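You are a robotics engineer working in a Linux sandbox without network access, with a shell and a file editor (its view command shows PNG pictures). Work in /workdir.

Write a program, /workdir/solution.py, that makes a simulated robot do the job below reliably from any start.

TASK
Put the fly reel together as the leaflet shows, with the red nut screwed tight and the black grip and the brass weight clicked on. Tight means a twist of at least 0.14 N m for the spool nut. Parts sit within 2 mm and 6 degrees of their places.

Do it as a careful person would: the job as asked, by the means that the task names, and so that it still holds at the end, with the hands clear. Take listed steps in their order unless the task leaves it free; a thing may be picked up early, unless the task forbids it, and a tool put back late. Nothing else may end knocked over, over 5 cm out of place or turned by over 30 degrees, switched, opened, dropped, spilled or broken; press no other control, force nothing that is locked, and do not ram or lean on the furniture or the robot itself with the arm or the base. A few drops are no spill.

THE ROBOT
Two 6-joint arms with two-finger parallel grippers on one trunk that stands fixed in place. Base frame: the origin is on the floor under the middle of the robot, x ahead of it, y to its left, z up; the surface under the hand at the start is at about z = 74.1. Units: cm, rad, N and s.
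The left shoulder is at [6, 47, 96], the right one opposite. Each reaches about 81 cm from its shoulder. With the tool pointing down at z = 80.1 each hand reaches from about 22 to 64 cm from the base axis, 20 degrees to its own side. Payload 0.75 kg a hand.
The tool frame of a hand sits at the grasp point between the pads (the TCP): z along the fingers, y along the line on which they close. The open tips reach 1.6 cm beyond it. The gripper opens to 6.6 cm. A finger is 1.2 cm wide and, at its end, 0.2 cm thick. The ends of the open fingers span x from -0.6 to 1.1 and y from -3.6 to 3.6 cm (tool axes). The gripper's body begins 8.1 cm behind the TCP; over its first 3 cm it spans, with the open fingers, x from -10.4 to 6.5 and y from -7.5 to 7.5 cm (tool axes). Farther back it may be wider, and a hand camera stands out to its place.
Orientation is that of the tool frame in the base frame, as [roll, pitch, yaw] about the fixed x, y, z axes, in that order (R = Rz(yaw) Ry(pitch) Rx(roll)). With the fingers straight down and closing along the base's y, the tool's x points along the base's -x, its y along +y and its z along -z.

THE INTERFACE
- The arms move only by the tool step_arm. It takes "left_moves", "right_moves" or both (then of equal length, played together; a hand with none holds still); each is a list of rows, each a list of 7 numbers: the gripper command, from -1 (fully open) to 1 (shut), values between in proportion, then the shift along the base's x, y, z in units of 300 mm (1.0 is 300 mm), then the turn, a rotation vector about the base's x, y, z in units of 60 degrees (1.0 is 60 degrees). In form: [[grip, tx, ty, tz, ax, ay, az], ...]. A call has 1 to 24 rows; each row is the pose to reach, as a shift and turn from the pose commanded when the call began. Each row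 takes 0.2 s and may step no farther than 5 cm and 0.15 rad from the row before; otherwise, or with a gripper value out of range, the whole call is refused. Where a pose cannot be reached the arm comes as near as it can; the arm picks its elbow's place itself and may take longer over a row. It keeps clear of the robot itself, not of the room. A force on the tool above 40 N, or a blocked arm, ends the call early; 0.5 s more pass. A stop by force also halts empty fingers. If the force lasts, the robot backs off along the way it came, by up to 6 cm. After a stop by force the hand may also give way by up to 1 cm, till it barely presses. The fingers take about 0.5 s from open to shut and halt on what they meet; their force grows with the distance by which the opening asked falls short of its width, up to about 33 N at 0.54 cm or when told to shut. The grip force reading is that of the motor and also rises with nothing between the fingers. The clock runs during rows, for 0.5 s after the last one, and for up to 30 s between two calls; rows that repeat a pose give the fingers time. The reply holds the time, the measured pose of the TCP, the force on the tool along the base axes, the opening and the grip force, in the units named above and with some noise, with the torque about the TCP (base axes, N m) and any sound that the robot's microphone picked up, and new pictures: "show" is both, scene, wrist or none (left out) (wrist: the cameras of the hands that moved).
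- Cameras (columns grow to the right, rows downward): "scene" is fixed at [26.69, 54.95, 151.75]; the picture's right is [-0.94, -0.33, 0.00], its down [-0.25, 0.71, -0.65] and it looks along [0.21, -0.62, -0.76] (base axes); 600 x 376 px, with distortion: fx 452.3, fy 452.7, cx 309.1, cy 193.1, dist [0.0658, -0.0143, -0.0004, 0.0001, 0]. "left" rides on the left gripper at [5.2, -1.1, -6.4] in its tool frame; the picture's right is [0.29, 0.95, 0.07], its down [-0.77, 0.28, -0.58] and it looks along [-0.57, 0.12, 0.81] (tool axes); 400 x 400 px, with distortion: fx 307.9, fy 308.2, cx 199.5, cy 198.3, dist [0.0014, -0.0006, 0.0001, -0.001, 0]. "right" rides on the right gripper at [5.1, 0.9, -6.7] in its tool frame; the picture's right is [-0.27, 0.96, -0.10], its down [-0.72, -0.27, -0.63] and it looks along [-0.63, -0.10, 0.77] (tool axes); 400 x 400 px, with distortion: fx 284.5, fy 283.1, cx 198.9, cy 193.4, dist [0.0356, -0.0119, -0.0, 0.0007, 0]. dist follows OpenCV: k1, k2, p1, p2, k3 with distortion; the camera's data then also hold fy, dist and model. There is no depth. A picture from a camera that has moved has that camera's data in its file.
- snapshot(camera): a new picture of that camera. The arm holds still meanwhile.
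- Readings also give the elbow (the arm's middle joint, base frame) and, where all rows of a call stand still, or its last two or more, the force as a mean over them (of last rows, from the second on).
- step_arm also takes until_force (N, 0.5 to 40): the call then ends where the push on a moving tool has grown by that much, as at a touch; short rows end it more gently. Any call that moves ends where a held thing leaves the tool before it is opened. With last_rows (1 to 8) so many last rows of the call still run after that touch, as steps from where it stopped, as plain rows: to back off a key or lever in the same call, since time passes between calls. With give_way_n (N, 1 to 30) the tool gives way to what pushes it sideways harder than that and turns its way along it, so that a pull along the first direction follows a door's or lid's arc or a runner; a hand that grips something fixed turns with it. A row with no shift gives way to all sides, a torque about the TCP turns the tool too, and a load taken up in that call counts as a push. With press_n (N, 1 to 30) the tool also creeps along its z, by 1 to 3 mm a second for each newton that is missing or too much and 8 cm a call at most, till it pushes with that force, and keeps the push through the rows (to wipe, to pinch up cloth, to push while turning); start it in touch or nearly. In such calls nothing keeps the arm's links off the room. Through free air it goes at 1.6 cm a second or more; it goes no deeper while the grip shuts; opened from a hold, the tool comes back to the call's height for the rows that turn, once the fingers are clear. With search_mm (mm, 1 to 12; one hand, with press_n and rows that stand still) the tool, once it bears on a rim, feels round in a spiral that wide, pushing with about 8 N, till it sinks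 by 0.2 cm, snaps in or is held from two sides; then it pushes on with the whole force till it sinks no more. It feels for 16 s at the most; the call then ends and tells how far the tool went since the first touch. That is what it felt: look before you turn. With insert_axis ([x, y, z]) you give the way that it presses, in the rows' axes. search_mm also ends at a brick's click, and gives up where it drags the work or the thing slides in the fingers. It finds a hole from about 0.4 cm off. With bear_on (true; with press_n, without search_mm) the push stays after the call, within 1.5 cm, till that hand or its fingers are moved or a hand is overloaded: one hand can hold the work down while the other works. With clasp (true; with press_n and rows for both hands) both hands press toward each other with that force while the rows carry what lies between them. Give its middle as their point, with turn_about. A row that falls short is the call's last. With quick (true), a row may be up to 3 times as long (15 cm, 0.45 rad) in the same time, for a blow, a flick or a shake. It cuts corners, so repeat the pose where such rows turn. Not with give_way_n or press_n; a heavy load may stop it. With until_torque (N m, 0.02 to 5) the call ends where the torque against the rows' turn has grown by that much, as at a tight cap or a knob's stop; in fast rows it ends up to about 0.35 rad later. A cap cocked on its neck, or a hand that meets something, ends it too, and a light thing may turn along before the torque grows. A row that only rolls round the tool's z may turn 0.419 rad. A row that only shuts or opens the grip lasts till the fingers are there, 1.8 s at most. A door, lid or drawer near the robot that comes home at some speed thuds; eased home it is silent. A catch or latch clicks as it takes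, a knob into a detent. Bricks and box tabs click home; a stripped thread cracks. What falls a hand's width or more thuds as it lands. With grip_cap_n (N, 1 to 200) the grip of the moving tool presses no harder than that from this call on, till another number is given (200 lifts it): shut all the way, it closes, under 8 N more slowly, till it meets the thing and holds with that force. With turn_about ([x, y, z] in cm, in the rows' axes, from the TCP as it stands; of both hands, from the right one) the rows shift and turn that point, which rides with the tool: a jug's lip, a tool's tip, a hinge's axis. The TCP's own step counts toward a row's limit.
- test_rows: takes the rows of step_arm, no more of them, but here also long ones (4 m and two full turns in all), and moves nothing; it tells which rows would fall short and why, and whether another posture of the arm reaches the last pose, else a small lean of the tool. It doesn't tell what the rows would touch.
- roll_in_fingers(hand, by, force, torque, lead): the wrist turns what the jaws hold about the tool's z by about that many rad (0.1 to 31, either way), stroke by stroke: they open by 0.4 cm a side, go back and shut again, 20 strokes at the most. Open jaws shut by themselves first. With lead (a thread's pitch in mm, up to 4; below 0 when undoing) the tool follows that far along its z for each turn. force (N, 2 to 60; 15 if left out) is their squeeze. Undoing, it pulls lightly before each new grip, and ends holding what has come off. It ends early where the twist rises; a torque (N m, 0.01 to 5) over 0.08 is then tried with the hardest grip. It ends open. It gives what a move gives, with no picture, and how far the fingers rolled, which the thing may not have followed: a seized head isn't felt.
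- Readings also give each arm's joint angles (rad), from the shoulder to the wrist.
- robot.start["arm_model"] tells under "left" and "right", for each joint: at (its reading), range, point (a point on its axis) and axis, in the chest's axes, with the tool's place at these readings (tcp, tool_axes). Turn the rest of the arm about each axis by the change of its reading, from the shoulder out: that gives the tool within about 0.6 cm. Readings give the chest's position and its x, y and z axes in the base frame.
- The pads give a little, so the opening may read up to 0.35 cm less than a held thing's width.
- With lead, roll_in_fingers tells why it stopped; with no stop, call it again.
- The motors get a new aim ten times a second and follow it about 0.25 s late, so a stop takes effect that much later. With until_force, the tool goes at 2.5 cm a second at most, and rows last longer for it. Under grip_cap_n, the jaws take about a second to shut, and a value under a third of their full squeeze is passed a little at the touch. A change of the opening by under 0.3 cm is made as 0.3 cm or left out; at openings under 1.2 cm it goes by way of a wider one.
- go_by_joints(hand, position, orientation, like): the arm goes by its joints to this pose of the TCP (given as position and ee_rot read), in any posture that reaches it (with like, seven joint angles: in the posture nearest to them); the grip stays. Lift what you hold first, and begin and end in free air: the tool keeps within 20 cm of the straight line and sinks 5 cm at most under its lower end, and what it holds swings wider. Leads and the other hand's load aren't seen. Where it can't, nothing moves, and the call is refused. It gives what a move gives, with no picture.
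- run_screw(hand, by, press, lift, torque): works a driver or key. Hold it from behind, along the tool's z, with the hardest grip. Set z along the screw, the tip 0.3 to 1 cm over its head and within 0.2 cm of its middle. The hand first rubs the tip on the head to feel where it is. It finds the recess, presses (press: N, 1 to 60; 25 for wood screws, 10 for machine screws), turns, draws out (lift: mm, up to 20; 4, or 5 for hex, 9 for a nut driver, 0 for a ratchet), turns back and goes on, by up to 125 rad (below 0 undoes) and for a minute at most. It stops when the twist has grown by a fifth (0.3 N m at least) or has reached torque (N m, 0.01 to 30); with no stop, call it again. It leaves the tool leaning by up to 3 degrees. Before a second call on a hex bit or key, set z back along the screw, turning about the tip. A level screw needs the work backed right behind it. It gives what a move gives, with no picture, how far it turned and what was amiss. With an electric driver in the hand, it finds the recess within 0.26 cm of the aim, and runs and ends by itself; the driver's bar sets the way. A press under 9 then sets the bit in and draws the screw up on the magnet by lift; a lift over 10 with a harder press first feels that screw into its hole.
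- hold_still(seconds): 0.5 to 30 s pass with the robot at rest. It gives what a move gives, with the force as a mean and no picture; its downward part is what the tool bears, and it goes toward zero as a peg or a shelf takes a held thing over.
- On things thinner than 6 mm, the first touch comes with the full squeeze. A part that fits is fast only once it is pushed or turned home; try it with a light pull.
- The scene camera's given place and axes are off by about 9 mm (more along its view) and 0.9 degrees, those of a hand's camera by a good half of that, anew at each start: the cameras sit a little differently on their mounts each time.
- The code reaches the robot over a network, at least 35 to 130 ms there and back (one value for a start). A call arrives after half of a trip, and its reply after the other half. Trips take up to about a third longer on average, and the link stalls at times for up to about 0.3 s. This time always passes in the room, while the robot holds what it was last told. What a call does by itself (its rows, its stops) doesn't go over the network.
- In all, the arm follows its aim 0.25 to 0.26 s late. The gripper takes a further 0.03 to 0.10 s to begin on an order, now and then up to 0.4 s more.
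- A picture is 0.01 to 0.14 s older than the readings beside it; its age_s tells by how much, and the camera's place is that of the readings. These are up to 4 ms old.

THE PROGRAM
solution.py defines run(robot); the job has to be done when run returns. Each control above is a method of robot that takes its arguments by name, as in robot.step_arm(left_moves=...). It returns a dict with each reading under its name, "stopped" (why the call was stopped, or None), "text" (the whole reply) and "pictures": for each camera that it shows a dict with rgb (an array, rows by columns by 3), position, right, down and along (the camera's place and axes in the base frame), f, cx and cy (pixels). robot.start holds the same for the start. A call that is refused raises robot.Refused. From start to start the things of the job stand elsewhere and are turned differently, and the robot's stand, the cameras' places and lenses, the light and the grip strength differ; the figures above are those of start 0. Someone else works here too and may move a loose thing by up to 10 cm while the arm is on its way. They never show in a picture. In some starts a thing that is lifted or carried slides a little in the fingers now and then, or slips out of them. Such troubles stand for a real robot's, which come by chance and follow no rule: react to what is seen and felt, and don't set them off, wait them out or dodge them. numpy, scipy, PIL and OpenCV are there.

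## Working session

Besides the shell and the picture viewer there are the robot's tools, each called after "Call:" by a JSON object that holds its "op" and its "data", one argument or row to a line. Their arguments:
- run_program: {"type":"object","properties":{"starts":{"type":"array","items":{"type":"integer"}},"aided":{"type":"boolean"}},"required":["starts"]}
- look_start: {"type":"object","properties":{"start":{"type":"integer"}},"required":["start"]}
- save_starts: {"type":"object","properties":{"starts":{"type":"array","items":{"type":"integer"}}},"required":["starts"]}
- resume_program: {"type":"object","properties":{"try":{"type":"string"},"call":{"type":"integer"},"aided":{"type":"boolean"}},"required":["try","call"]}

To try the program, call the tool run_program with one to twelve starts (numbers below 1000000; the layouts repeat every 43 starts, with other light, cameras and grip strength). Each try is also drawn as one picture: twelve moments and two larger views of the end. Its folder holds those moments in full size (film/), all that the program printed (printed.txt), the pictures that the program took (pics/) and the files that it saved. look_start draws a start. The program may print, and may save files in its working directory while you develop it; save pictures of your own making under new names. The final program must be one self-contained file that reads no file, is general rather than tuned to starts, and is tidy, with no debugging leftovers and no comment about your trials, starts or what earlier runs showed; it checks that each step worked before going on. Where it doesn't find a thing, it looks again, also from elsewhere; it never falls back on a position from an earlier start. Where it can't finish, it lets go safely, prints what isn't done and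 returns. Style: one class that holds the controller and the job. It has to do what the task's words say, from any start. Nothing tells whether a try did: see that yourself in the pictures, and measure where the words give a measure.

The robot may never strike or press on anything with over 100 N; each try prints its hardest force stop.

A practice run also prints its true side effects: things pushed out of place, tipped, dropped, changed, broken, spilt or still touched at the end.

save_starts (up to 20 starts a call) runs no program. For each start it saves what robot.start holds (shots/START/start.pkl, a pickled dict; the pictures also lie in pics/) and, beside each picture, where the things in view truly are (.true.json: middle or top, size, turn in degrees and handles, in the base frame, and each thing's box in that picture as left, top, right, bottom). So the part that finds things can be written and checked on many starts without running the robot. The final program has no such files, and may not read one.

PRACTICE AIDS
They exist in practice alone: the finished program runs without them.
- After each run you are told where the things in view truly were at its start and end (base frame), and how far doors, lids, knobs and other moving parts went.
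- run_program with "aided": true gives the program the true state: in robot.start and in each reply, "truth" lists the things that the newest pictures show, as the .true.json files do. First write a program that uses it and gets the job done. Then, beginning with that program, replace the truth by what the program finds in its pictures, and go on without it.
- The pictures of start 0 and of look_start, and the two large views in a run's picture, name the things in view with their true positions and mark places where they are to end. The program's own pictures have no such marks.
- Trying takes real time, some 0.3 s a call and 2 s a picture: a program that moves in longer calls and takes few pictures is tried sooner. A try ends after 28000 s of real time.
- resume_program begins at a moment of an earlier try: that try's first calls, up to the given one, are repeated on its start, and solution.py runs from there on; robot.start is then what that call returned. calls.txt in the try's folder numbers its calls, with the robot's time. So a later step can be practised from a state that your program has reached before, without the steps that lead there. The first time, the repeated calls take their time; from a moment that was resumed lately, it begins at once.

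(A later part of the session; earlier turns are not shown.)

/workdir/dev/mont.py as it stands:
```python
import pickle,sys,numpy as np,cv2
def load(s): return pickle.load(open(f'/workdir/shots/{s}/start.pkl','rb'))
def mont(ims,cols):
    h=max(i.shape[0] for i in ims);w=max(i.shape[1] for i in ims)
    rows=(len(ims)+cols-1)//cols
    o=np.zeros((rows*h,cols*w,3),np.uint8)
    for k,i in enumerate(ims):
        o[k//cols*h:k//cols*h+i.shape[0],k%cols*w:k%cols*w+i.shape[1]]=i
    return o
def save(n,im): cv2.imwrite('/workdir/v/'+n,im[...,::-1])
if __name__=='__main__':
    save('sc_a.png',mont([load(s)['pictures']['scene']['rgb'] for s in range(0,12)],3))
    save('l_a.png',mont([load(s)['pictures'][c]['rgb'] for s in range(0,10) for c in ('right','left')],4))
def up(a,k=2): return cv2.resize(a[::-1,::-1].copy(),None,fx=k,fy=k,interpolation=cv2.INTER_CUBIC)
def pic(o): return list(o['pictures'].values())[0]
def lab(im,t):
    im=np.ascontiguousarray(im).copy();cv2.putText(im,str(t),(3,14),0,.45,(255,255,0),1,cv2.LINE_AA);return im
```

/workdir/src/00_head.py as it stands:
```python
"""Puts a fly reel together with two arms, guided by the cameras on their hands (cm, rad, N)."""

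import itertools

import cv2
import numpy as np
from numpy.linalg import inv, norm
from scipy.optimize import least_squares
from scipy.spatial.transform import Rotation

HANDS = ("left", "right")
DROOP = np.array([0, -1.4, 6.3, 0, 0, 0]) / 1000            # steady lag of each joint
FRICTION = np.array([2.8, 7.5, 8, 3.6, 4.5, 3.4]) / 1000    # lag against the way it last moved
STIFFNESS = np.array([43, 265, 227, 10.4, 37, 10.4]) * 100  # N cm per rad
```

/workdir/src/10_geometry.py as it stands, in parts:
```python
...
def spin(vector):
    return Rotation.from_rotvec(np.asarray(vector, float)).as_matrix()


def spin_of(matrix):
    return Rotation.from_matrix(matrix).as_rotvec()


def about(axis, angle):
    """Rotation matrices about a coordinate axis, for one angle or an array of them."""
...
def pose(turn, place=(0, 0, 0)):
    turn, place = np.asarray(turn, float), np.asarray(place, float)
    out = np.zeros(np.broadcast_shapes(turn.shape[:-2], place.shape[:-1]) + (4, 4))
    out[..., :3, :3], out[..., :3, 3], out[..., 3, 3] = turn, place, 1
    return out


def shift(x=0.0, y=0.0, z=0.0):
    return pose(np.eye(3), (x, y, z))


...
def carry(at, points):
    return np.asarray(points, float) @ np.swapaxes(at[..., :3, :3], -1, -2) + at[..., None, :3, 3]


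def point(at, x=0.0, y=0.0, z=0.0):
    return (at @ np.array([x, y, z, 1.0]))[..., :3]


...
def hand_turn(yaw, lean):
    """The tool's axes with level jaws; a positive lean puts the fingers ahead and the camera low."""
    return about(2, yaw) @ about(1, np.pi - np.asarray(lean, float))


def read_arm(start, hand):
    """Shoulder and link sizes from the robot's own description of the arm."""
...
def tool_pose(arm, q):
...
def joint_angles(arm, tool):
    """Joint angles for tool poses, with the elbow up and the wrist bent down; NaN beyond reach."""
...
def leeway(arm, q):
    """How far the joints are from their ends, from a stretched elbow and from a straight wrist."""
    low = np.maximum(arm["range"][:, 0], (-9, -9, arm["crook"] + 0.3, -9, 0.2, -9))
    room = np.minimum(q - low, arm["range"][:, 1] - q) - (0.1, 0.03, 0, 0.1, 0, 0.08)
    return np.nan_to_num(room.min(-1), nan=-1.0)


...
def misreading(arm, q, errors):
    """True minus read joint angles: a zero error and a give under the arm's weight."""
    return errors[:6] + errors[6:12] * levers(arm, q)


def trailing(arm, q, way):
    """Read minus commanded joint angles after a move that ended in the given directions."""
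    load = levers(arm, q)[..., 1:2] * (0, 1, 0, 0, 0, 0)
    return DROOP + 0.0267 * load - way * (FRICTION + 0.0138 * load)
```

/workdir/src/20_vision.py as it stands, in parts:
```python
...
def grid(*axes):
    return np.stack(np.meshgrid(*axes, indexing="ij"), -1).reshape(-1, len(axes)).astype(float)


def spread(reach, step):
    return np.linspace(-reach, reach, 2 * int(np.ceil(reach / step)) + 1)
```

View /workdir/v/a.png

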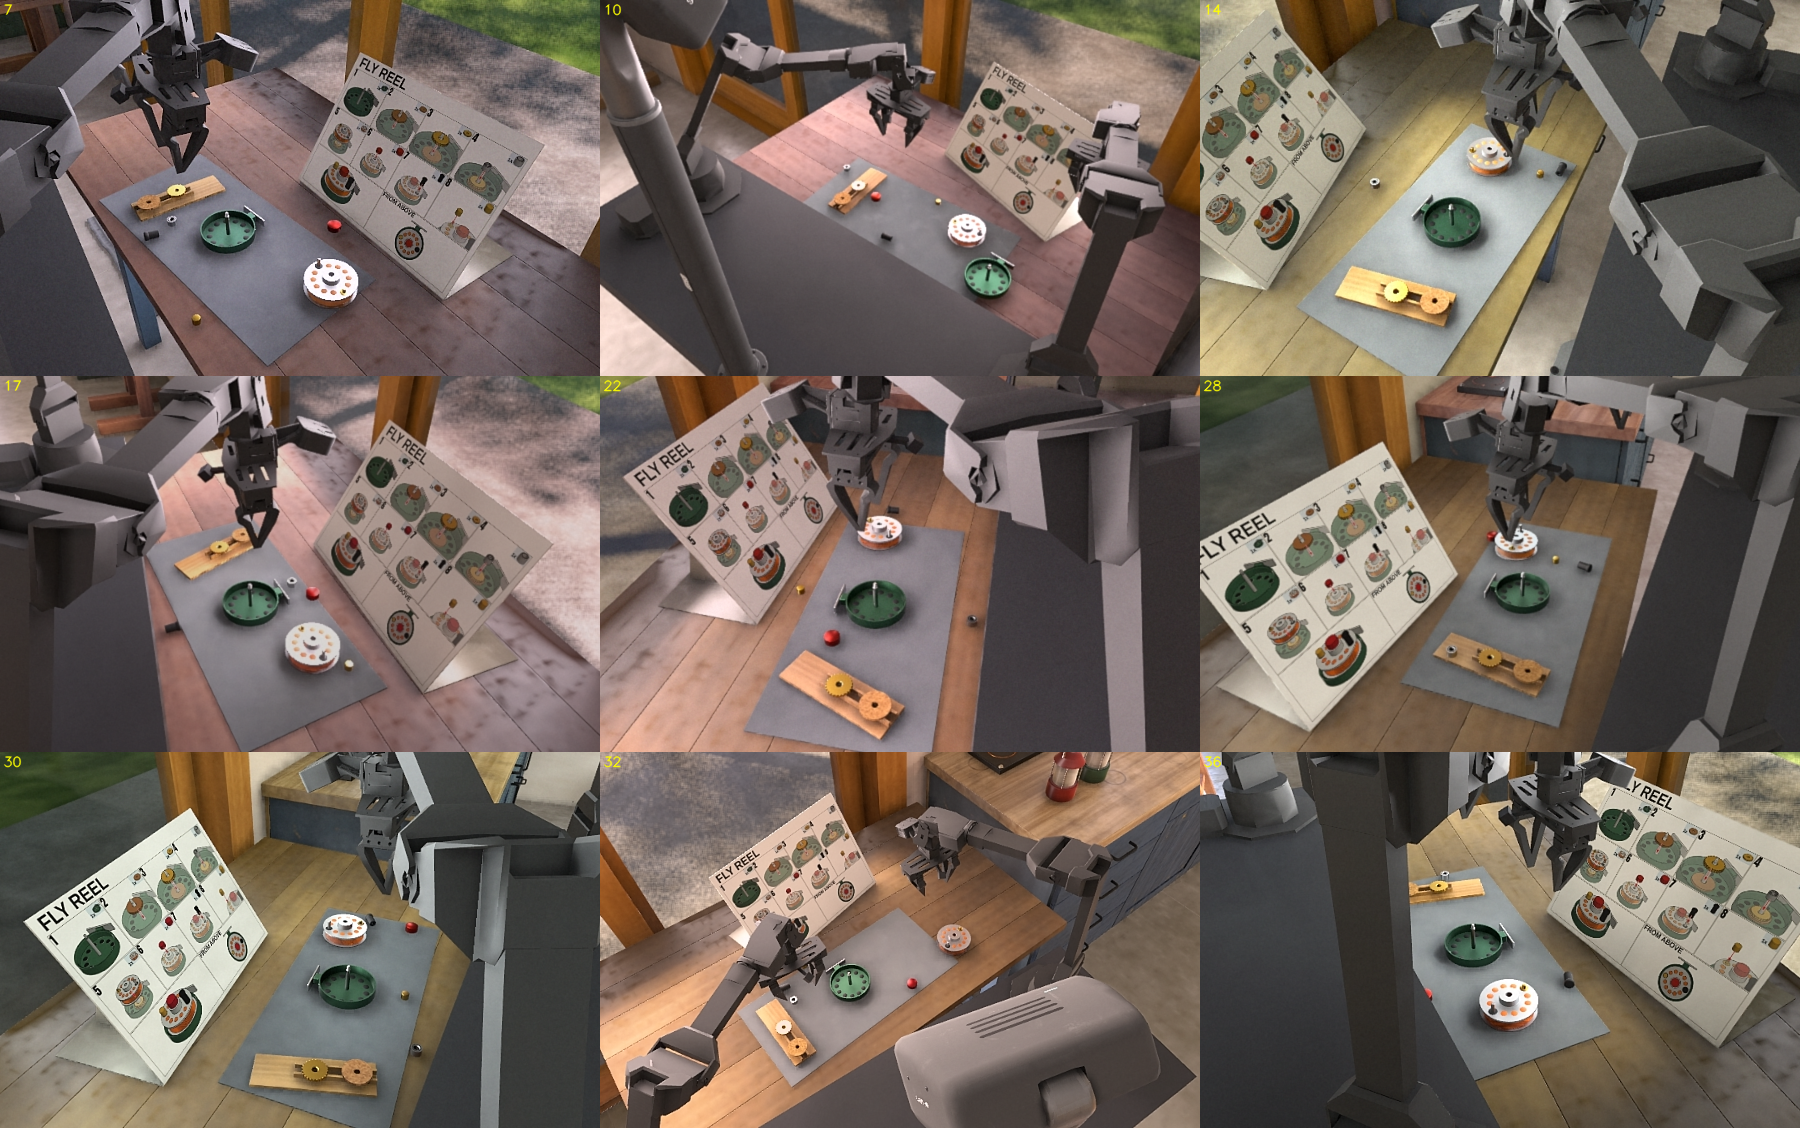

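View /workdir/v/b.png

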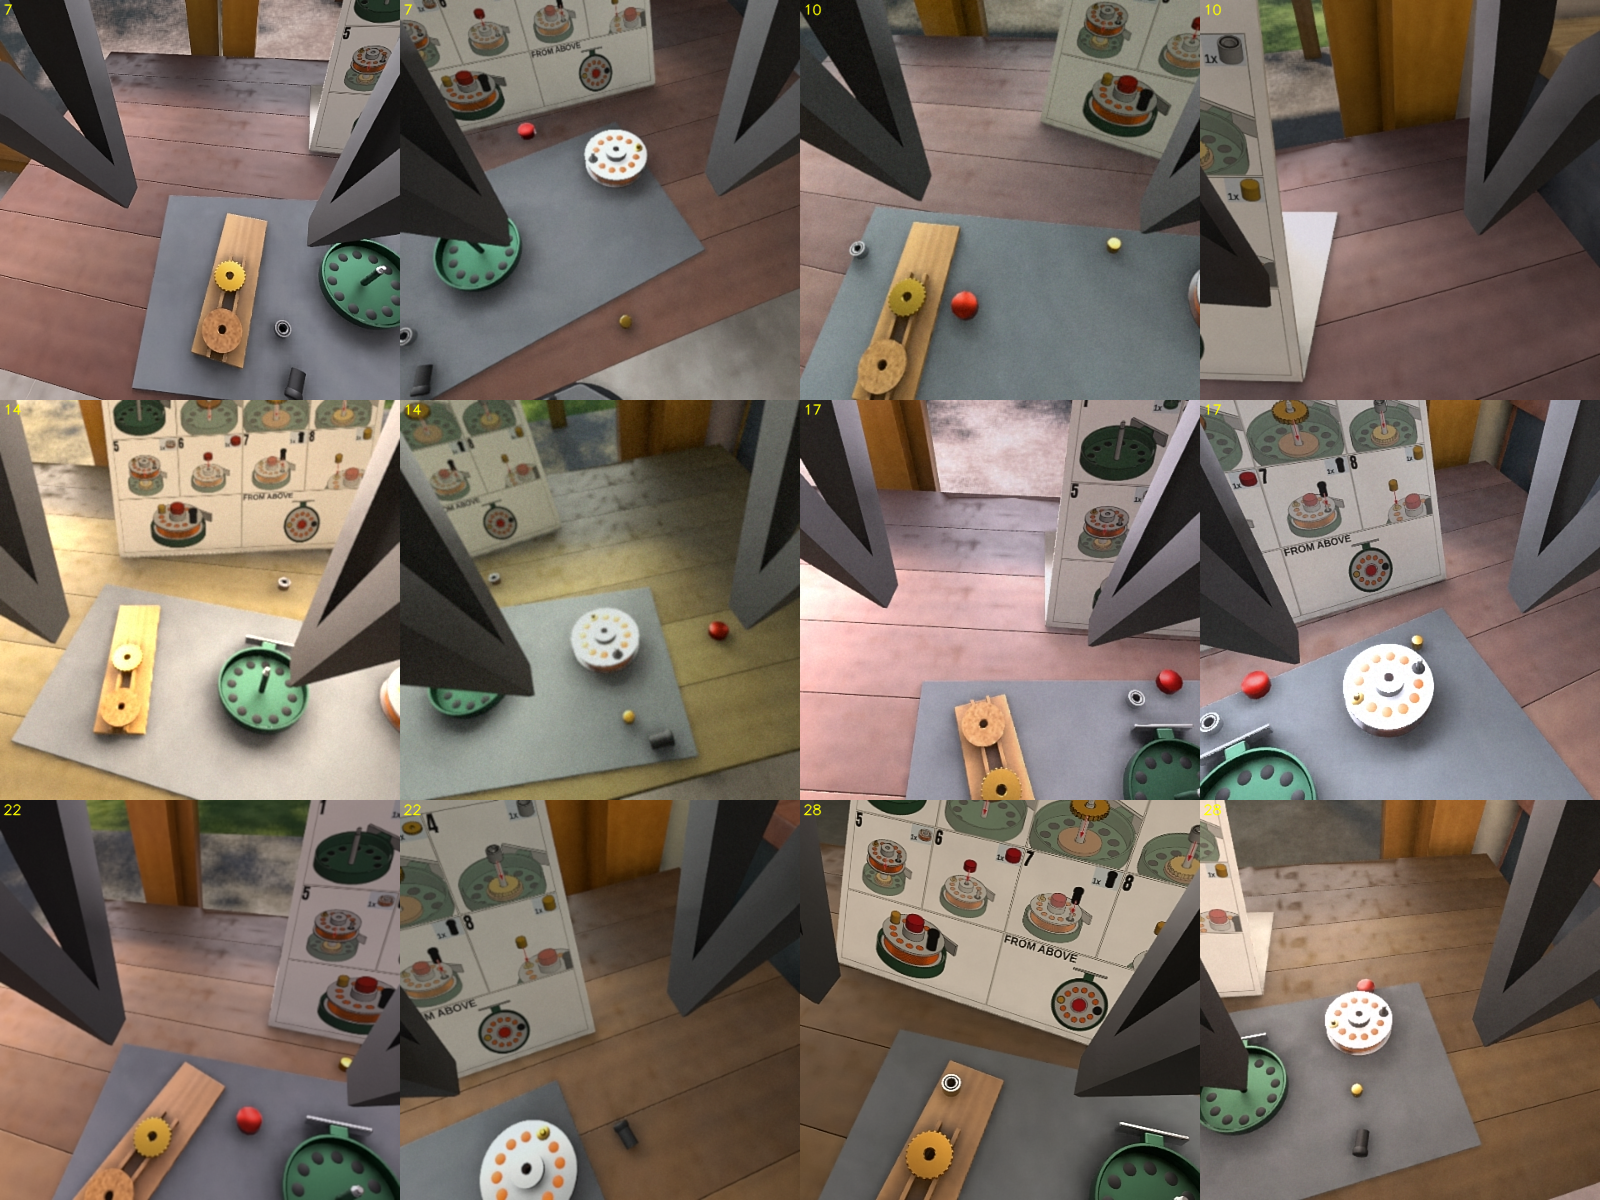

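```bash
cd /workdir && mkdir -p old && cp -r src old/src_ctx2 && cat > src/05_shapes.py <<'EOF'
# ---------------------------------------------------------------- the things, each from its foot

def lathed(*profile, bore, marks=(), through=True, **more):
    """A round part from its (radius, height) profile and the circles that show on its ends."""
    (foot, _), (head, height) = profile[0], profile[-1]
    rings = [(0, 0, radius, 0) for radius in (foot, bore, *marks)]
    rings += [(0, 0, radius, height) for radius in ((head, bore, *marks) if through else (head,))]
    solid = [(0, 0, 0, min(low[0], high[0]), low[1], high[1]) for low, high in zip(profile, profile[1:])]
    return dict(rings=rings, flanks=[(0, 0, *profile)], solid=solid, radius=max(profile)[0], height=height,
                through=through, **more)


def discs(circle, radius, z, hours):
    return [(circle * np.cos(hour * np.pi / 6), circle * np.sin(hour * np.pi / 6), radius, z) for hour in hours]


def rectangle(x, y, z):
    corners = [(x[0], y[0], z), (x[1], y[0], z), (x[1], y[1], z), (x[0], y[1], z)]
    return list(zip(corners, corners[1:] + corners[:1]))


# Edges: rings (x, y, radius, z), flanks (x, y, profile) and lines. Bodies: solid tubes
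# (x, y, inner radius, outer radius, foot, top) and boxes (corner, corner). The fingers take
# a part at the height `hold`, where they read `width`.
SHAPES = {
    "frame": dict(
        rings=discs(3.7, 0.585, 0.2, range(12)) + [(0, 0, 5.3, 1.8), (0, 0, 5.07, 1.8), (0, 0, 5.3, 0)],
        flanks=[(0, 0, (0.39, 1), (0.39, 4.85)), (0, 0, (0.27, 5.1), (0.27, 5.7))],
        lines=rectangle((-2.9, 2.9), (6.5, 6.8), 1.55),
        solid=[(0, 0, 5.07, 5.3, 0, 1.8), (0, 0, 0, 5.3, 0, 0.2), (0, 0, 0, 0.385, 0, 5), (0, 0, 0, 0.265, 5, 5.8)],
        boxes=[((-2.9, 5.3, 0), (2.9, 6.8, 1.55))], radius=5.3, height=5.8, hold=3.9, width=0.72),
    "spool": dict(
        rings=discs(3.1, 0.53, 2.3, (1, 2, 3, 4, 5, 7, 8, 9, 10, 11)) + [
            (0, 0, 4.7, 2.3), (0, 0, 4.7, 0), (0, 0, 1.6, 3.45), (0, 0, 0.48, 3.45),
            (3.6, 0, 0.72, 2.3), (-3.6, 0, 0.73, 2.3)],
        flanks=[(3.6, 0, (0.29, 2.3), (0.29, 4.1)), (-3.6, 0, (0.24, 2.3), (0.24, 3.05)),
                (0, 0, (1.6, 2.3), (1.6, 3.45))],
        solid=[(0, 0, 0, 4.7, 2.05, 2.3), (0, 0, 0, 4.7, 0, 0.25), (0, 0, 0, 4.1, 0, 2.3), (0, 0, 0, 1.6, 2.3, 3.45),
               (3.6, 0, 0, 0.29, 2.3, 4.2), (-3.6, 0, 0, 0.24, 2.3, 3.1)],
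        radius=4.7, height=4.2, hold=2.9, width=2.98),
    "washer": lathed((2.3, 0), (2.3, 0.4), bore=0.42, hold=0.25, width=4.26),
    "gear": lathed((1.82, 0), (1.82, 0.5), bore=0.5, hold=0.28, width=3.5),
    "nut": lathed((1.3, 0), (1.3, 1.22), (1.09, 1.39), bore=0.3, through=False, hold=0.85, width=2.55),
    "bearing": lathed((0.88, 0), (0.88, 1.2), bore=0.5, marks=(0.59, 0.71), hold=0.65, width=1.63),
    "weight": lathed((0.68, 0), (0.66, 1.2), bore=0.26, through=False, hold=0.7, width=1.25),
    "grip": lathed((0.74, 0), (0.74, 1.86), (0.9, 2.3), (0.83, 2.68), bore=0.3, through=False, hold=1.95, width=1.62),
    "rest": dict(lines=rectangle((-9.5, 9.5), (-3, 3), 0.6), radius=3, height=1.5,
                 boxes=[((-9.5, -3, 0), (9.5, 3, 0.6)), ((-9.5, -0.9, 0), (9.5, 0.9, 1.5))]),
    "mat": dict(lines=rectangle((-13, 13), (-27, 27), 0)),
    "leaflet": dict(boxes=[((0, -22, 0), (10, 22, 30))]),
    "trunk": dict(boxes=[((-30, -60, 0), (15.5, 60, 83.3))]),
}

# The hand in the tool's axes; a finger's y counts outward from its pad.
FINGER_EDGES = [((-0.09, 0.02, 1.67), (0.58, 0.02, 1.67)), ((-0.28, 0.04, 1.48), (-1.9, 0.5, -3)),
                ((0.8, 0.25, 1.56), (1.34, 1.35, -1))]
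FINGER_CORNERS = [(-0.3, -0.06, 1.76), (0.86, -0.06, 1.76), (0.86, 0.3, 1.76), (1.45, 1.5, -1), (1.45, -0.06, -1),
                  (-2.5, 0.4, -4.3), (2.7, 0, -4), (2.7, 2.8, -4), (-2, 2.8, -4)]
FINGER_BALLS = [(0, 0.1, 1.5, 0.2), (0.57, 0.1, 1.5, 0.2), (-0.15, 0.27, 0.9, 0.35), (0.6, 0.27, 0.9, 0.35),
                (-0.35, 0.45, 0, 0.52), (0.65, 0.45, 0, 0.52), (-0.55, 0.7, -1.2, 0.75), (0.7, 0.7, -1.2, 0.75),
                (-0.9, 1.1, -3, 1.15), (1.1, 1.1, -3, 1.15), (-1.2, 1.3, -5.3, 1.6), (1.9, 1.3, -5.3, 1.6)]
HAND_BALLS = [(0, -5.8, -9.3, 2.1), (0, 5.8, -9.3, 2.1), (0, -2, -11, 3.8), (0, 2, -11, 3.8), (0, 0, -16, 3.5),
              (0, 0, -21, 4.5), (-9.3, 0, -12.3, 3), (-5.5, 0, -12.5, 2.5)]


EOF
cat >> src/10_geometry.py <<'EOF'
def yielding(arm, q):
    """How far each joint's aim has to lie beyond it for each newton that the tool pushes down."""
    sink = tool_pose(arm, q)[2, 3] - tool_pose(arm, q + 1e-4 * np.eye(6))[:, 2, 3]
    return sink / 1e-4 / STIFFNESS


def read_tool(reply, hand):
    return pose(Rotation.from_euler("xyz", reply[hand + "_ee_rot"]).as_matrix(), reply[hand + "_position"])


def between(start, end, count):
    """Evenly spaced poses after the start, up to and with the end."""
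    share = np.arange(1, count + 1)[:, None] / count
    turn = spin(share * spin_of(end[:3, :3] @ start[:3, :3].T)) @ start[:3, :3]
    return pose(turn, start[:3, 3] + share * (end - start)[:3, 3])


def steps_for(start, end, stride, swing=0.11):
    return int(max(norm((end - start)[:3, 3]) / stride, norm(spin_of(end[:3, :3] @ start[:3, :3].T)) / swing)) + 1


def distance_to(shape, points):
    """Signed distance of points, given in a thing's own axes, from its body."""
    gaps = [np.maximum(low - points, points - high) for low, high in np.array(shape.get("boxes", ()))]
    for x, y, inner, outer, foot, top in shape.get("solid", ()):
        polar = np.stack([norm(points[..., :2] - (x, y), axis=-1), points[..., 2]], -1)
        gaps.append(np.maximum((inner or -outer, foot) - polar, polar - (outer, top)))
    return np.min([norm(np.maximum(gap, 0), axis=-1) + np.minimum(gap.max(-1), 0) for gap in gaps], axis=0)


EOF
cat > src/30_motion.py <<'EOF'
class ReelJob:
    """The controller of both arms, what it knows of the table, and the steps of the job.

    A step that goes wrong raises RuntimeError and is then tried afresh.
    """

    def __init__(self, robot):
        self.robot, self.reply = robot, robot.start
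        self.arm, self.errors, self.mount, self.aim = {}, {}, {}, {}
        for hand in HANDS:
            picture = robot.start["pictures"][hand]
            camera = pose(np.transpose([picture[axis] for axis in ("right", "down", "along")]), picture["position"])
            self.arm[hand], self.errors[hand] = read_arm(robot.start, hand), np.zeros(18)
            self.mount[hand] = inv(read_tool(robot.start, hand)) @ camera
        self.jaws = dict.fromkeys(HANDS, WIDE)
        self.level = 74.4
        self.places = {"trunk": shift()}
        self.frontier = 46.0
        self.held = {}

    # ------------------------------------------------------------ moving

    def read(self, hand):
        return joint_angles(self.arm[hand], read_tool(self.reply, hand))

    def joints(self, hand):
        read = self.read(hand)
        return read + misreading(self.arm[hand], read, self.errors[hand])

    def tool(self, hand):
        return tool_pose(self.arm[hand], self.joints(hand))

    def settle(self, hand):
        """Command the pose that the arm stands at, so that the rows' origin is known."""
        read = self.read(hand)
        aim = self.aim[hand] = tool_pose(self.arm[hand], read - trailing(self.arm[hand], read, 0))
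        try:
            self.reply = self.robot.go_by_joints(
                hand=hand, position=aim[:3, 3].tolist(), like=list(self.reply[hand + "_joint angles"]),
                orientation=Rotation.from_matrix(aim[:3, :3]).as_euler("xyz").tolist())
        except self.robot.Refused:
            self.aim[hand] = read_tool(self.reply, hand)

    def send(self, hand, aims, show="none"):
        """Play commanded poses as rows of step_arm."""
        poses = [self.aim[hand]]
        for aim in aims:
            poses += list(between(poses[-1], aim, steps_for(poses[-1], aim, 4.5, 0.145)))
        for first in range(1, len(poses), 24):
            origin, batch = poses[first - 1], poses[first:first + 24]
            rows = [[1 - 2 * self.jaws[hand] / WIDE, *(aim - origin)[:3, 3] / 30,
                     *spin_of(aim[:3, :3] @ origin[:3, :3].T) * 3 / np.pi] for aim in batch]
            self.reply = self.robot.step_arm(**{hand + "_moves": np.array(rows).tolist()},
                                             show=show if first + 24 >= len(poses) else "none")
            self.aim[hand] = batch[-1]
            if self.reply["stopped"] or "out of reach" in self.reply["text"]:
                why = self.reply["stopped"] or "out of reach"
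                self.settle(hand)
                raise RuntimeError(f"the {hand} arm stopped ({why})")

    def follow(self, hand, path, push=0.0, rest=0, show="none"):
        """Go through true joint angles, allowing for friction, and bear down with a force if asked."""
        arm, path = self.arm[hand], np.array(path)
        if not np.isfinite(path).all():
            raise RuntimeError(f"the {hand} arm does not reach that far")
        read = path - misreading(arm, path, self.errors[hand])
        way = np.clip(np.diff(np.vstack([self.read(hand), read]), axis=0) / 0.002, -1, 1)
        if push:
            way[:, 1:3] = 1, 0
        aims = list(tool_pose(arm, read - trailing(arm, read, way) + push * yielding(arm, read[-1])))
        self.send(hand, aims + aims[-1:] * (rest + (show != "none")), show)

    def line(self, hand, goal, stride=0.7, **how):
        start = self.tool(hand)
        self.follow(hand, joint_angles(self.arm[hand], between(start, goal, steps_for(start, goal, stride))), **how)

    def set_jaws(self, hand, opening, show="none"):
        self.jaws[hand] = min(opening, WIDE)
        self.send(hand, [self.aim[hand]] * 2, show)
        return self.reply[hand + "_grip_width"]

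    def room(self, hand, tools, opening, but=()):
        """The least gap between the hand, with what it holds, and the things around, for each tool pose."""
        finger = np.array(FINGER_BALLS) + (0, opening / 2, 0, 0)
        balls = [*finger, *finger * (1, -1, 1, 1), *HAND_BALLS, (*point(self.mount[hand], z=-2), 2.2)]
        if hand in self.held:
            name, grasp = self.held[hand]
            radius = SHAPES[name]["radius"]
            rim = about(2, np.arange(8) * np.pi / 4) @ (0.75 * radius, 0, 0.1 * radius)
            balls += [(*spot, 0.4 * radius) for spot in carry(grasp, rim)]
        balls = np.array(balls)
        centres = carry(tools, balls[:, :3])
        gaps = [distance_to(SHAPES[name], carry(inv(place), centres))
                for name, place in self.places.items() if name not in ("mat", *but)]
        if "leaflet" not in self.places:
            rise = centres[..., 2] - self.level
            gaps.append(np.maximum((self.frontier - centres[..., 0]) * np.cos(SLOPE) + rise * np.sin(SLOPE), rise - 27))
        return (np.min(gaps, axis=0) - balls[:, 3]).min(-1)

    def travel(self, hand, goal, show="none"):
        """Swing to a pose by the joints, drawing the arm in as far as the things in between require."""
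        other = HANDS[hand == "left"]
        if goal is not PARKED[hand] and norm((self.tool(other) - PARKED[other])[:3, 3]) > 8:
            self.travel(other, PARKED[other])
        arm = self.arm[hand]
        ends = np.array([self.joints(hand), joint_angles(arm, goal)])
        if not np.isfinite(ends).all():
            raise RuntimeError(f"the {hand} arm does not reach that far")
        inward = (joint_angles(arm, PARKED[hand]) - ends) * (0, 1, 1, 1, 1, 0)
        ways = []
        for shares in itertools.product((0, 0.25, 0.55, 1), repeat=2):
            stops = np.array([ends[0], *ends + inward * np.c_[list(shares)], ends[1]])
            tools = tool_pose(arm, stops)
            counts = [max(steps_for(tools[i], tools[i + 1], 3), int(np.abs(stops[i + 1] - stops[i]).max() / 0.12))
                      for i in range(3)]
            path = np.vstack([np.linspace(stops[i], stops[i + 1], counts[i] + 1)[1:]
                              for i in range(3) if i == 1 or shares[i // 2]])
            gap = self.room(hand, tool_pose(arm, path), self.reply[hand + "_grip_width"]).min()
            ways.append((len(path) - 60 * min(gap, 2), path))
        self.follow(hand, min(ways, key=lambda way: way[0])[1], show=show)

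    def vantages(self, hand, target, distance):
        """Reachable tool poses with room that show a point in the part of the picture that the fingers leave free."""
        yaw, lean = grid(spread(3, 0.25), spread(0.6, 0.15)).T
        tools = pose(hand_turn(yaw, lean), target) @ shift(*-point(self.mount[hand], 0, -0.22 * distance, distance))
        q = joint_angles(self.arm[hand], tools)
        good = (leeway(self.arm[hand], q) > 0.05) & (self.room(hand, tools, self.reply[hand + "_grip_width"]) > 2.5)
        good &= tools[:, 2, 3] > self.level + 10
        return tools[good], q[good], yaw[good], lean[good]

EOF
python3 - <<'EOF'
s=open('/workdir/src/00_head.py').read().rstrip('\n')
s+='''
WIDE = 6.6    # full opening of the jaws
SLOPE = 0.47  # lean of the leaflet


'''
open('/workdir/src/00_head.py','w').write(s)
s=open('/workdir/src/10_geometry.py').read()
s+='''PARKED = {"left": pose(hand_turn(0, 0), (38, 44, 102)), "right": pose(hand_turn(0, 0), (38, -44, 102))}


'''
open('/workdir/src/10_geometry.py','w').write(s)
EOF
cat > dev/log.py <<'EOF'


# ---- DEV ONLY
import pickle, time, traceback
np.set_printoptions(precision=2, suppress=True, linewidth=200)
class Tap:
    def __init__(s, robot):
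        s.r = robot; s.Refused = robot.Refused; s.start = robot.start; s.f = open('log.pkl', 'wb'); s.n = 0; s.T = {}
        s.keep('start', {}, robot.start)
    def keep(s, name, k, o):
        if isinstance(o, dict):
            for t in o.get('truth') or []: s.T[t['name']] = t
            o = {a: b for a, b in o.items() if a not in ('left', 'right', 'scene')}
        st = [f.name for f in traceback.extract_stack()[:-2] if f.filename.endswith('solution.py')]
        pickle.dump((name, k, o, st), s.f); s.f.flush()
    def __getattr__(s, name):
        def call(**k):
            s.n += 1
            try: o = getattr(s.r, name)(**k)
            except s.Refused as e:
                print('REFUSED', s.n, name, e); s.keep(name, k, str(e)); raise
            s.keep(name, k, o)
            x = [l for l in o['text'].split('\n') if not l.startswith(('left_', 'right_', 'chest', 'time_s', 'left joints', 'right joints', 'stops so far'))]
            if x and name != 'test_rows': print('   #', s.n, x)
            return o
        return call
_run = run
def run(robot):
    t = time.process_time(); tap = Tap(robot); _run(tap); print('cpu %.0f calls %d' % (time.process_time() - t, tap.n))
EOF
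cat > dev/e8.py <<'EOF'
def run(robot):
    j=ReelJob(robot);T=robot.T
    for h in HANDS:j.settle(h)
    for h,sg in zip(HANDS,(1,-1)):
        for x,y in [(26,4),(40,4),(54,4),(54,19),(40,19),(26,19),(26,34),(40,34),(54,34)]:
            tools,q,yaw,lean=j.vantages(h,(x,sg*y,j.level),30)
            i=(abs(yaw)*.3+abs(lean+.15)).argmin();print(h,x,y,tools[i][:3,3],yaw[i],lean[i])
            j.travel(h,tools[i],show='wrist')
    f=T['reel frame'];j.frontier=max(46,f['centre'][0]+7);j.places['frame']=pose(about(2,np.radians(f['yaw'])),[*f['centre'][:2],f['foot_top_z'][0]])@shift(y=-.75)
    for h in HANDS[::-1]:
        tools,q,yaw,lean=j.vantages(h,j.places['frame'][:3,3],22)
        u=q*(1,1,.7,1,1,.4);ch=[norm(u-u.mean(0),axis=1).argmin()]
        for _ in range(7):ch.append(norm(u[:,None]-u[ch],axis=2).min(1).argmax())
        for i in sorted(ch,key=lambda i:q[i,5]):
            print(h,tools[i][:3,3],yaw[i],lean[i],q[i])
            try:j.travel(h,tools[i],show='wrist')
            except RuntimeError as e:print('ERR',e)
    if PROBE:
        h='right'
        for y in(-10,-25):
          for yaw,lean in((0,0),(1.57,0),(.8,0),(-.8,0),(0,-.3),(3.1,.4),(2.2,.2)):
            try:
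                G=pose(hand_turn(yaw,lean),(31,y,92));j.travel(h,G);A=j.aim[h]
                o=robot.test_rows(right_moves=[[-1,(x-A[0,3])/30,0,(77-A[2,3])/30,0,0,0] for x in np.linspace(29,17.5,24)])
                xs=np.linspace(29,17.5,24);print(y,yaw,lean,o['text'][:400],'\n',j.room(h,pose(A[:3,:3],np.c_[xs,0*xs+y,0*xs+77]),6.6,but=['frame']))
            except RuntimeError as e:print('ERR',e)
EOF
(cat src/*.py; echo "PROBE=1"; cat dev/e8.py dev/log.py) > solution.py && python3 -c "import solution"
```

```text
(no output)
```

Call:
{"op": "run_program", "data": {
  "starts": [22,38],
  "aided": true
}}

```text
start 22: the program ran to its end; ended at 167 s after 74 calls; force stops 0; side effects: none; picture: runs/018_start22/film.png
truly, at the start (base frame, cm): reel frame middle [37.6, -1.6, 76.3], turned -88.0 degrees; cork washer middle [31.4, 19.1, 75.1], turned 87.0 degrees; click gear middle [37.4, 17.0, 75.1], turned 66.0 degrees; ball bearing middle [19.8, -1.8, 73.7], turned 176.0 degrees; line spool middle [41.6, -22.6, 75.5], turned 139.0 degrees; spool nut middle [41.9, 7.5, 74.1], turned -148.0 degrees; crank grip middle [41.1, -33.2, 73.9], turned -106.0 degrees; counterweight middle [51.6, -2.9, 73.7], turned 170.0 degrees; washer rest middle [37.4, 17.0, 74.1], turned 69.0 degrees; rubber work mat middle [36.3, -1.6, 73.2], turned -88.0 degrees; fly reel leaflet middle [64.6, -14.4, 86.4], turned -92.0 degrees
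truly, at the end (base frame, cm): reel frame middle [37.6, -1.6, 76.3], turned -88.0 degrees; cork washer middle [31.4, 19.1, 75.1], turned 87.0 degrees; click gear middle [37.4, 17.0, 75.1], turned 66.0 degrees; ball bearing middle [19.8, -1.8, 73.7], turned 176.0 degrees; line spool middle [41.6, -22.6, 75.5], turned 139.0 degrees; spool nut middle [41.9, 7.5, 74.1], turned -148.0 degrees; counterweight middle [51.6, -2.9, 73.7], turned 170.0 degrees; rubber work mat middle [36.3, -1.6, 73.2], turned -88.0 degrees; fly reel leaflet middle [64.6, -14.4, 86.4], turned -92.0 degrees; washer rest middle [37.4, 17.0, 74.1], turned 69.0 degrees
5  1.95  1.45  0.95  0.45 -0.05 -0.55 -1.05 -1.55 -2.05 -2.55 -2.67 -2.97]
-25 0 0 right hand would fall short: row 19, 20, 21, 22, 23, 24 (row 19: the arm would meet the robot's body; short by 0.7 cm and 0.0 rad; no clear posture reaches the last pose from here) 
 [ 5.14  4.65  4.16  3.68  3.2   2.72  2.25  1.78  1.33  0.88  0.46  0.07 -0.27 -0.52 -0.66 -0.67 -0.67 -0.67 -0.67 -0.67 -0.67 -0.67 -1.17 -1.67]
-25 1.57 0 right hand would fall short: row 12, 13, 14, 15, 16, 17, 18, 19, 20, 21, 22, 23, 24 (row 12: the arm would meet the robot's body; short by 0.4 cm and 0.0 rad; no clear posture reaches the last pose from here) 
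 [ 5.98  5.52  5.06  4.61  4.16  3.72  3.29  2.88  2.48  2.11  1.76  1.45  1.19  0.71  0.21 -0.29 -0.79 -1.29 -1.79 -2.29 -2.7  -2.7  -3.1  -3.6 ]
-25 0.8 0 right hand would fall short: row 12, 13, 14, 15, 16, 17, 18, 19, 20, 21, 22, 23, 24 (row 12: the arm would meet the robot's body; short by 0.6 cm and 0.0 rad; no clear posture reaches the last pose from here) 
 [ 5.76  5.27  4.78  4.29  3.81  3.33  2.85  2.38  1.91  1.45  1.01  0.58  0.18 -0.17 -0.45 -0.62 -0.8  -1.3  -1.8  -2.3  -2.65 -2.65 -2.65 -3.11]
-25 -0.8 0 right hand would fall short: row 12, 13, 14, 15, 16, 17, 18, 19, 20, 21, 22, 23, 24 (row 12: the arm would meet the robot's body; short by 0.6 cm and 0.0 rad; no clear posture reaches the last pose from here) 
 [ 7.19  6.69  6.19  5.69  5.19  4.69  4.19  3.69  3.19  2.69  2.19  1.69  1.19  0.69  0.19 -0.31 -0.81 -1.31 -1.81 -2.31 -2.7  -2.7  -2.7  -3.13]
-25 0 -0.3 right hand would fall short: row 22, 23, 24 (row 22: the arm would meet the robot's body; short by 0.5 cm and 0.0 rad; no clear posture reaches the last pose from here) 
 [6.33 6.78 7.23 6.82 6.36 5.89 5.43 4.98 4.53 4.1  3.67 3.25 2.85 2.46 2.11 1.78 1.49 1.25 1.07 0.96 0.92 0.92 0.61 0.11]
-25 3.1 0.4 right hand would fall short: row 23, 24 (row 23: the arm would meet the robot's body; short by 0.6 cm and 0.0 rad; no clear posture reaches the last pose from here) 
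 [8.72 9.16 9.21 8.86 8.52 8.19 7.88 7.59 7.3  7.04 6.79 6.57 6.36 5.99 5.49 4.99 4.49 3.99 3.49 2.99 2.49 1.99 1.49 0.99]
-25 2.2 0.2 right hand would fall short: row 13, 14, 15, 16, 17, 18, 19, 20, 21, 22, 23, 24 (row 13: the arm would meet the robot's body; short by 0.8 cm and 0.0 rad; no clear posture reaches the last pose from here) 
 [ 7.87  7.39  6.91  6.44  5.95  5.45  4.95  4.45  3.95  3.45  2.95  2.45  1.95  1.45  0.95  0.45 -0.05 -0.55 -1.05 -1.55 -2.05 -2.55 -2.63 -2.97]
cpu 2 calls 74

start 38: the program ran to its end; ended at 169 s after 73 calls; force stops 0; side effects: none; picture: runs/018_start38/film.png
truly, at the start (base frame, cm): reel frame middle [53.6, 1.5, 78.2], turned -81.0 degrees; cork washer middle [42.6, 18.3, 76.9], turned -95.0 degrees; click gear middle [49.5, 19.0, 77.0], turned 91.0 degrees; ball bearing middle [41.7, 26.7, 75.8], turned -164.0 degrees; line spool middle [57.4, -23.1, 77.3], turned -87.0 degrees; spool nut middle [65.4, -12.3, 75.9], turned 6.0 degrees; crank grip middle [38.9, 14.7, 76.1], turned 14.0 degrees; counterweight middle [51.6, -36.1, 75.5], turned 66.0 degrees; rubber work mat middle [52.3, 1.3, 75.1], turned -81.0 degrees; washer rest middle [49.5, 19.0, 76.0], turned 95.0 degrees
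truly, at the end (base frame, cm): reel frame middle [53.6, 1.5, 78.2], turned -81.0 degrees; cork washer middle [42.6, 18.3, 76.9], turned -95.0 degrees; click gear middle [49.5, 19.0, 77.0], turned 91.0 degrees; ball bearing middle [41.7, 26.7, 75.8], turned -164.0 degrees; line spool middle [57.4, -23.1, 77.3], turned -87.0 degrees; spool nut middle [65.4, -12.3, 75.9], turned 6.0 degrees; crank grip middle [38.9, 14.7, 76.1], turned 14.0 degrees; counterweight middle [51.6, -36.1, 75.5], turned 66.0 degrees; rubber work mat middle [52.3, 1.3, 75.1], turned -81.0 degrees; washer rest middle [49.5, 19.0, 76.0], turned 95.0 degrees
5  1.95  1.45  0.95  0.45 -0.05 -0.55 -1.05 -1.55 -2.05 -2.55 -2.67 -2.97]
-25 0 0 right hand would fall short: row 19, 20, 21, 22, 23, 24 (row 19: the arm would meet the robot's body; short by 0.8 cm and 0.0 rad; no clear posture reaches the last pose from here) 
 [ 5.33  4.84  4.35  3.86  3.38  2.9   2.43  1.96  1.49  1.04  0.61  0.2  -0.16 -0.46 -0.65 -0.7  -0.7  -0.7  -0.7  -0.7  -0.7  -0.7  -1.17 -1.67]
-25 1.57 0 right hand would fall short: row 12, 13, 14, 15, 16, 17, 18, 19, 20, 21, 22, 23, 24 (row 12: the arm would meet the robot's body; short by 0.5 cm and 0.0 rad; no clear posture reaches the last pose from here) 
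 [ 6.    5.53  5.07  4.62  4.17  3.73  3.3   2.89  2.49  2.12  1.77  1.46  1.2   0.71  0.21 -0.29 -0.79 -1.29 -1.79 -2.29 -2.7  -2.7  -3.1  -3.6 ]
-25 0.8 0 right hand would fall short: row 12, 13, 14, 15, 16, 17, 18, 19, 20, 21, 22, 23, 24 (row 12: the arm would meet the robot's body; short by 0.5 cm and 0.0 rad; no clear posture reaches the last pose from here) 
 [ 6.42  5.93  5.43  4.95  4.46  3.97  3.49  3.01  2.53  2.07  1.6   1.15  0.72  0.31 -0.07 -0.38 -0.79 -1.29 -1.79 -2.29 -2.64 -2.64 -2.64 -3.11]
-25 -0.8 0 right hand would fall short: row 12, 13, 14, 15, 16, 17, 18, 19, 20, 21, 22, 23, 24 (row 12: the arm would meet the robot's body; short by 0.6 cm and 0.0 rad; no clear posture reaches the last pose from here) 
 [ 7.19  6.69  6.19  5.69  5.19  4.69  4.19  3.69  3.19  2.69  2.19  1.69  1.19  0.69  0.19 -0.31 -0.81 -1.31 -1.81 -2.31 -2.7  -2.7  -2.7  -3.13]
-25 0 -0.3 right hand would fall short: row 22, 23, 24 (row 22: the arm would meet the robot's body; short by 0.6 cm and 0.0 rad; no clear posture reaches the last pose from here) 
 [8.4  7.92 7.45 6.97 6.5  6.03 5.57 5.11 4.66 4.22 3.78 3.36 2.94 2.55 2.18 1.83 1.52 1.26 1.05 0.9  0.84 0.83 0.61 0.11]
-25 3.1 0.4 right hand would fall short: row 23, 24 (row 23: the arm would meet the robot's body; short by 0.7 cm and 0.0 rad; no clear posture reaches the last pose from here) 
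 [9.92 9.55 9.19 8.84 8.51 8.18 7.87 7.57 7.29 7.03 6.78 6.56 6.35 5.99 5.49 4.99 4.49 3.99 3.49 2.99 2.49 1.99 1.49 0.99]
-25 2.2 0.2 right hand would fall short: row 13, 14, 15, 16, 17, 18, 19, 20, 21, 22, 23, 24 (row 13: the arm would meet the robot's body; short by 0.7 cm and 0.0 rad; no clear posture reaches the last pose from here) 
 [ 7.87  7.39  6.91  6.44  5.95  5.45  4.95  4.45  3.95  3.45  2.95  2.45  1.95  1.45  0.95  0.45 -0.05 -0.55 -1.05 -1.55 -2.05 -2.55 -2.63 -2.97]
cpu 2 calls 73
```

```bash
cd /workdir && cat > dev/g.py <<'EOF'
import glob,pickle,sys,time
exec(compile(''.join(open(f).read() for f in sorted(glob.glob('/workdir/src/*.py'))),'/workdir/solution.py','exec'))
np.set_printoptions(precision=2,suppress=True,linewidth=200)
from mont import *
def log(name):
    f=open(sorted(glob.glob(f'/workdir/runs/{name}/log.pkl'))[-1],'rb');L=[]
    while 1:
        try:L.append(pickle.load(f))
        except Exception:return L
NM={'reel frame':'frame','cork washer':'washer','click gear':'gear','ball bearing':'bearing','line spool':'spool','spool nut':'nut','crank grip':'grip','counterweight':'weight','washer rest':'rest','rubber work mat':'mat','fly reel leaflet':'leaflet'}
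def truth(L):
    T={}
    for c in L:
        if isinstance(c[2],dict):
            for t in c[2].get('truth') or []:T[NM[t['name']]]=t
    return T
def pics(L): return [(i,c[2]) for i,c in enumerate(L) if i and isinstance(c[2],dict) and c[2].get('pictures')]
EOF
cd dev && python3 -c "
from g import *
L=log('018_start22');print([c[2] for c in L if c[0]=='test_rows'][0])
save('a.png',mont([lab(cv2.resize(pic(o)['rgb'][::-1,::-1],(220,220),interpolation=cv2.INTER_AREA),i) for i,o in pics(L)],9))
"; head -38 ../runs/018_start22/printed.txt; df -h /workdir | tail -1; du -sh ../runs/018_start22
```

```text
{'stopped': None, 'text': "right hand would fall short: row 19, 20, 21, 22, 23, 24 (row 19: the arm would meet the robot's body; short by 0.6 cm and 0.0 rad; no clear posture reaches the last pose from here)", 'right hand would fall short': "row 19, 20, 21, 22, 23, 24 (row 19: the arm would meet the robot's body; short by 0.6 cm and 0.0 rad; no clear posture reaches the last pose from here)", 'truth': [{'name': 'reel frame', 'centre': [37.6, -1.6, 76.3], 'size': [10.6, 12.1, 5.8], 'yaw': -88.0, 'tilt': 0, 'foot_top_z': [73.4, 79.2]}, {'name': 'cork washer', 'centre': [31.4, 19.1, 75.1], 'size': [4.6, 4.4, 0.4], 'yaw': 87.0, 'tilt': 0, 'foot_top_z': [74.9, 75.3]}, {'name': 'click gear', 'centre': [37.4, 17.0, 75.1], 'size': [3.7, 3.5, 0.5], 'yaw': 66.0, 'tilt': 0, 'foot_top_z': [74.9, 75.4]}, {'name': 'ball bearing', 'centre': [19.8, -1.8, 73.7], 'size': [1.8, 1.7, 1.2], 'yaw': 176.0, 'tilt': 0, 'foot_top_z': [73.1, 74.3]}, {'name': 'line spool', 'centre': [41.6, -22.6, 75.5], 'size': [9.4, 9.4, 4.2], 'yaw': 139.0, 'tilt': 0, 'foot_top_z': [73.4, 77.6]}, {'name': 'spool nut', 'centre': [41.9, 7.5, 74.1], 'size': [2.7, 2.7, 1.4], 'yaw': -148.0, 'tilt': 0, 'foot_top_z': [73.4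, 74.8]}, {'name': 'crank grip', 'centre': [41.1, -33.2, 73.9], 'size': [1.8, 1.8, 2.7], 'yaw': -106.0, 'tilt': 86, 'foot_top_z': [72.8, 75.0]}, {'name': 'counterweight', 'centre': [51.6, -2.9, 73.7], 'size': [1.4, 1.4, 1.2], 'yaw': 170.0, 'tilt': 0, 'foot_top_z': [73.1, 74.3]}, {'name': 'rubber work mat', 'centre': [36.3, -1.6, 73.2], 'size': [54.0, 26.0, 0.3], 'yaw': -88.0, 'tilt': 0, 'foot_top_z': [73.1, 73.4]}, {'name': 'washer rest', 'centre': [37.4, 17.0, 74.1], 'size': [6.0, 19.0, 1.5], 'yaw': 69.0, 'tilt': 0, 'foot_top_z': [73.4, 74.9]}, {'name': 'fly reel leaflet', 'centre': [64.6, -14.4, 86.4], 'size': [42.0, 19.3, 26.5], 'yaw': -92.0, 'tilt': 0, 'foot_top_z': [73.1, 99.6]}], 'pictures': {}}
left 26 4 [20.89 -0.58 96.47] 0.0 -0.15000000000000002
left 40 4 [33.92  0.83 96.47] -0.25 -0.15000000000000002
left 54 4 [44.77  6.34 95.46] -0.75 0.0
left 54 19 [47.92 15.83 96.47] -0.25 -0.15000000000000002
left 40 19 [34.89 14.42 96.47] 0.0 -0.15000000000000002
left 26 19 [20.89 14.42 96.47] 0.0 -0.15000000000000002
left 26 34 [20.89 29.42 96.47] 0.0 -0.15000000000000002
left 40 34 [34.89 29.42 96.47] 0.0 -0.15000000000000002
left 54 34 [48.89 29.42 96.47] 0.0 -0.15000000000000002
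right 26 4 [23.17 -1.67 97.08] 0.0 -0.15000000000000002
right 40 4 [33.81 -1.67 96.41] 0.0 0.0
right 54 4 [44.31 -4.07 95.24] 0.25 0.15000000000000002
right 54 19 [ 47.81 -16.67  96.41] 0.0 0.0
right 40 19 [ 37.17 -16.67  97.08] 0.0 -0.15000000000000002
right 26 19 [ 23.17 -16.67  97.08] 0.0 -0.15000000000000002
right 26 34 [ 23.17 -31.67  97.08] 0.0 -0.15000000000000002
right 40 34 [ 37.17 -31.67  97.08] 0.0 -0.15000000000000002
right 54 34 [ 51.17 -31.67  97.08] 0.0 -0.15000000000000002
right [34.41 -6.75 87.13] -2.25 -0.6 [ 0.97  0.31  1.95 -0.17  0.29 -2.91]
right [40.2  -0.77 87.85] -2.5 0.0 [ 0.93  0.93  0.69  0.    1.52 -2.85]
right [31.57 -3.72 87.13] -3.0 -0.6 [ 1.24  0.47  1.67 -0.74  0.84 -1.58]
right [ 34.88 -10.67  85.02] 1.5 0.45000000000000007 [ 0.77  0.36  1.89  0.53  0.61 -1.12]
right [34.01 -3.6  87.85] 1.0 0.0 [ 1.    0.65  1.21  0.    1.28 -0.  ]
right [29.24 -6.9  85.02] 0.75 0.45000000000000007 [ 1.11  0.33  1.95 -0.35  0.46  0.64]
right [35.76 -7.2  87.13] -2.0 -0.6 [0.87 0.33 1.92 0.47 0.35 2.47]
right [38.72  1.28 87.85] -1.75 0.0 [ 0.98  0.99  0.57 -0.    1.58  2.73]
left [40.01 -0.87 87.99] 2.0 -0.3 [-0.93  0.71  1.13 -0.07  1.01 -2.9 ]
left [38.2   3.08 87.53] 2.0 -0.6 [-0.89  0.45  1.7  -0.35  0.43 -2.61]
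left [39.19 -3.88 87.99] 1.0 -0.3 [-0.9   1.01  0.55 -0.28  1.48 -1.89]
left [28.09 -4.81 85.09] 0.0 0.29999999999999993 [-1.27  0.79  1.07  0.31  1.2  -1.37]
left [33.32  3.05 87.16] -1.5 0.0 [-1.01  0.66  1.21 -0.    1.27  0.49]
left [31.97 -1.3  87.53] -2.5 -0.6 [-1.27  0.95  0.77  0.56  1.64  1.2 ]
left [35.78  3.15 87.53] 2.5 -0.6 [-1.06  0.42  1.75  0.53  0.47  2.31]
left [41.   -0.75 87.74] 2.5 -0.15000000000000002 [-0.95  0.86  0.84  0.05  1.31  2.82]
-10 0 0 right hand would fall short: row 19, 20, 21, 22, 23, 24 (row 19: the arm would meet the robot's body; short by 0.6 cm and 0.0 rad; no clear posture reaches the last pose from here) 
 [ 5.28  4.79  4.31  3.83  3.35  2.87  2.4   1.94  1.48  1.04  0.62  0.23 -0.11 -0.38 -0.54 -0.57 -0.57 -0.57 -0.57 -0.57 -0.57 -0.57 -1.07 -1.57]
-10 1.57 0 right hand would fall short: row 12, 13, 14, 15, 16, 17, 18, 19, 20, 21, 22, 23, 24 (row 12: the arm would meet the robot's body; short by 0.4 cm and 0.0 rad; no clear posture reaches the last pose from here) 
 [ 5.99  5.52  5.06  4.61  4.16  3.72  3.3   2.88  2.49  2.11  1.76  1.45  1.19  0.71  0.21 -0.29 -0.79 -1.29 -1.79 -2.29 -2.72 -2.72 -3.1  -3.6 ]
/dev/vda        252G  2.3G   79G   3% /
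29M	../runs/018_start22
```

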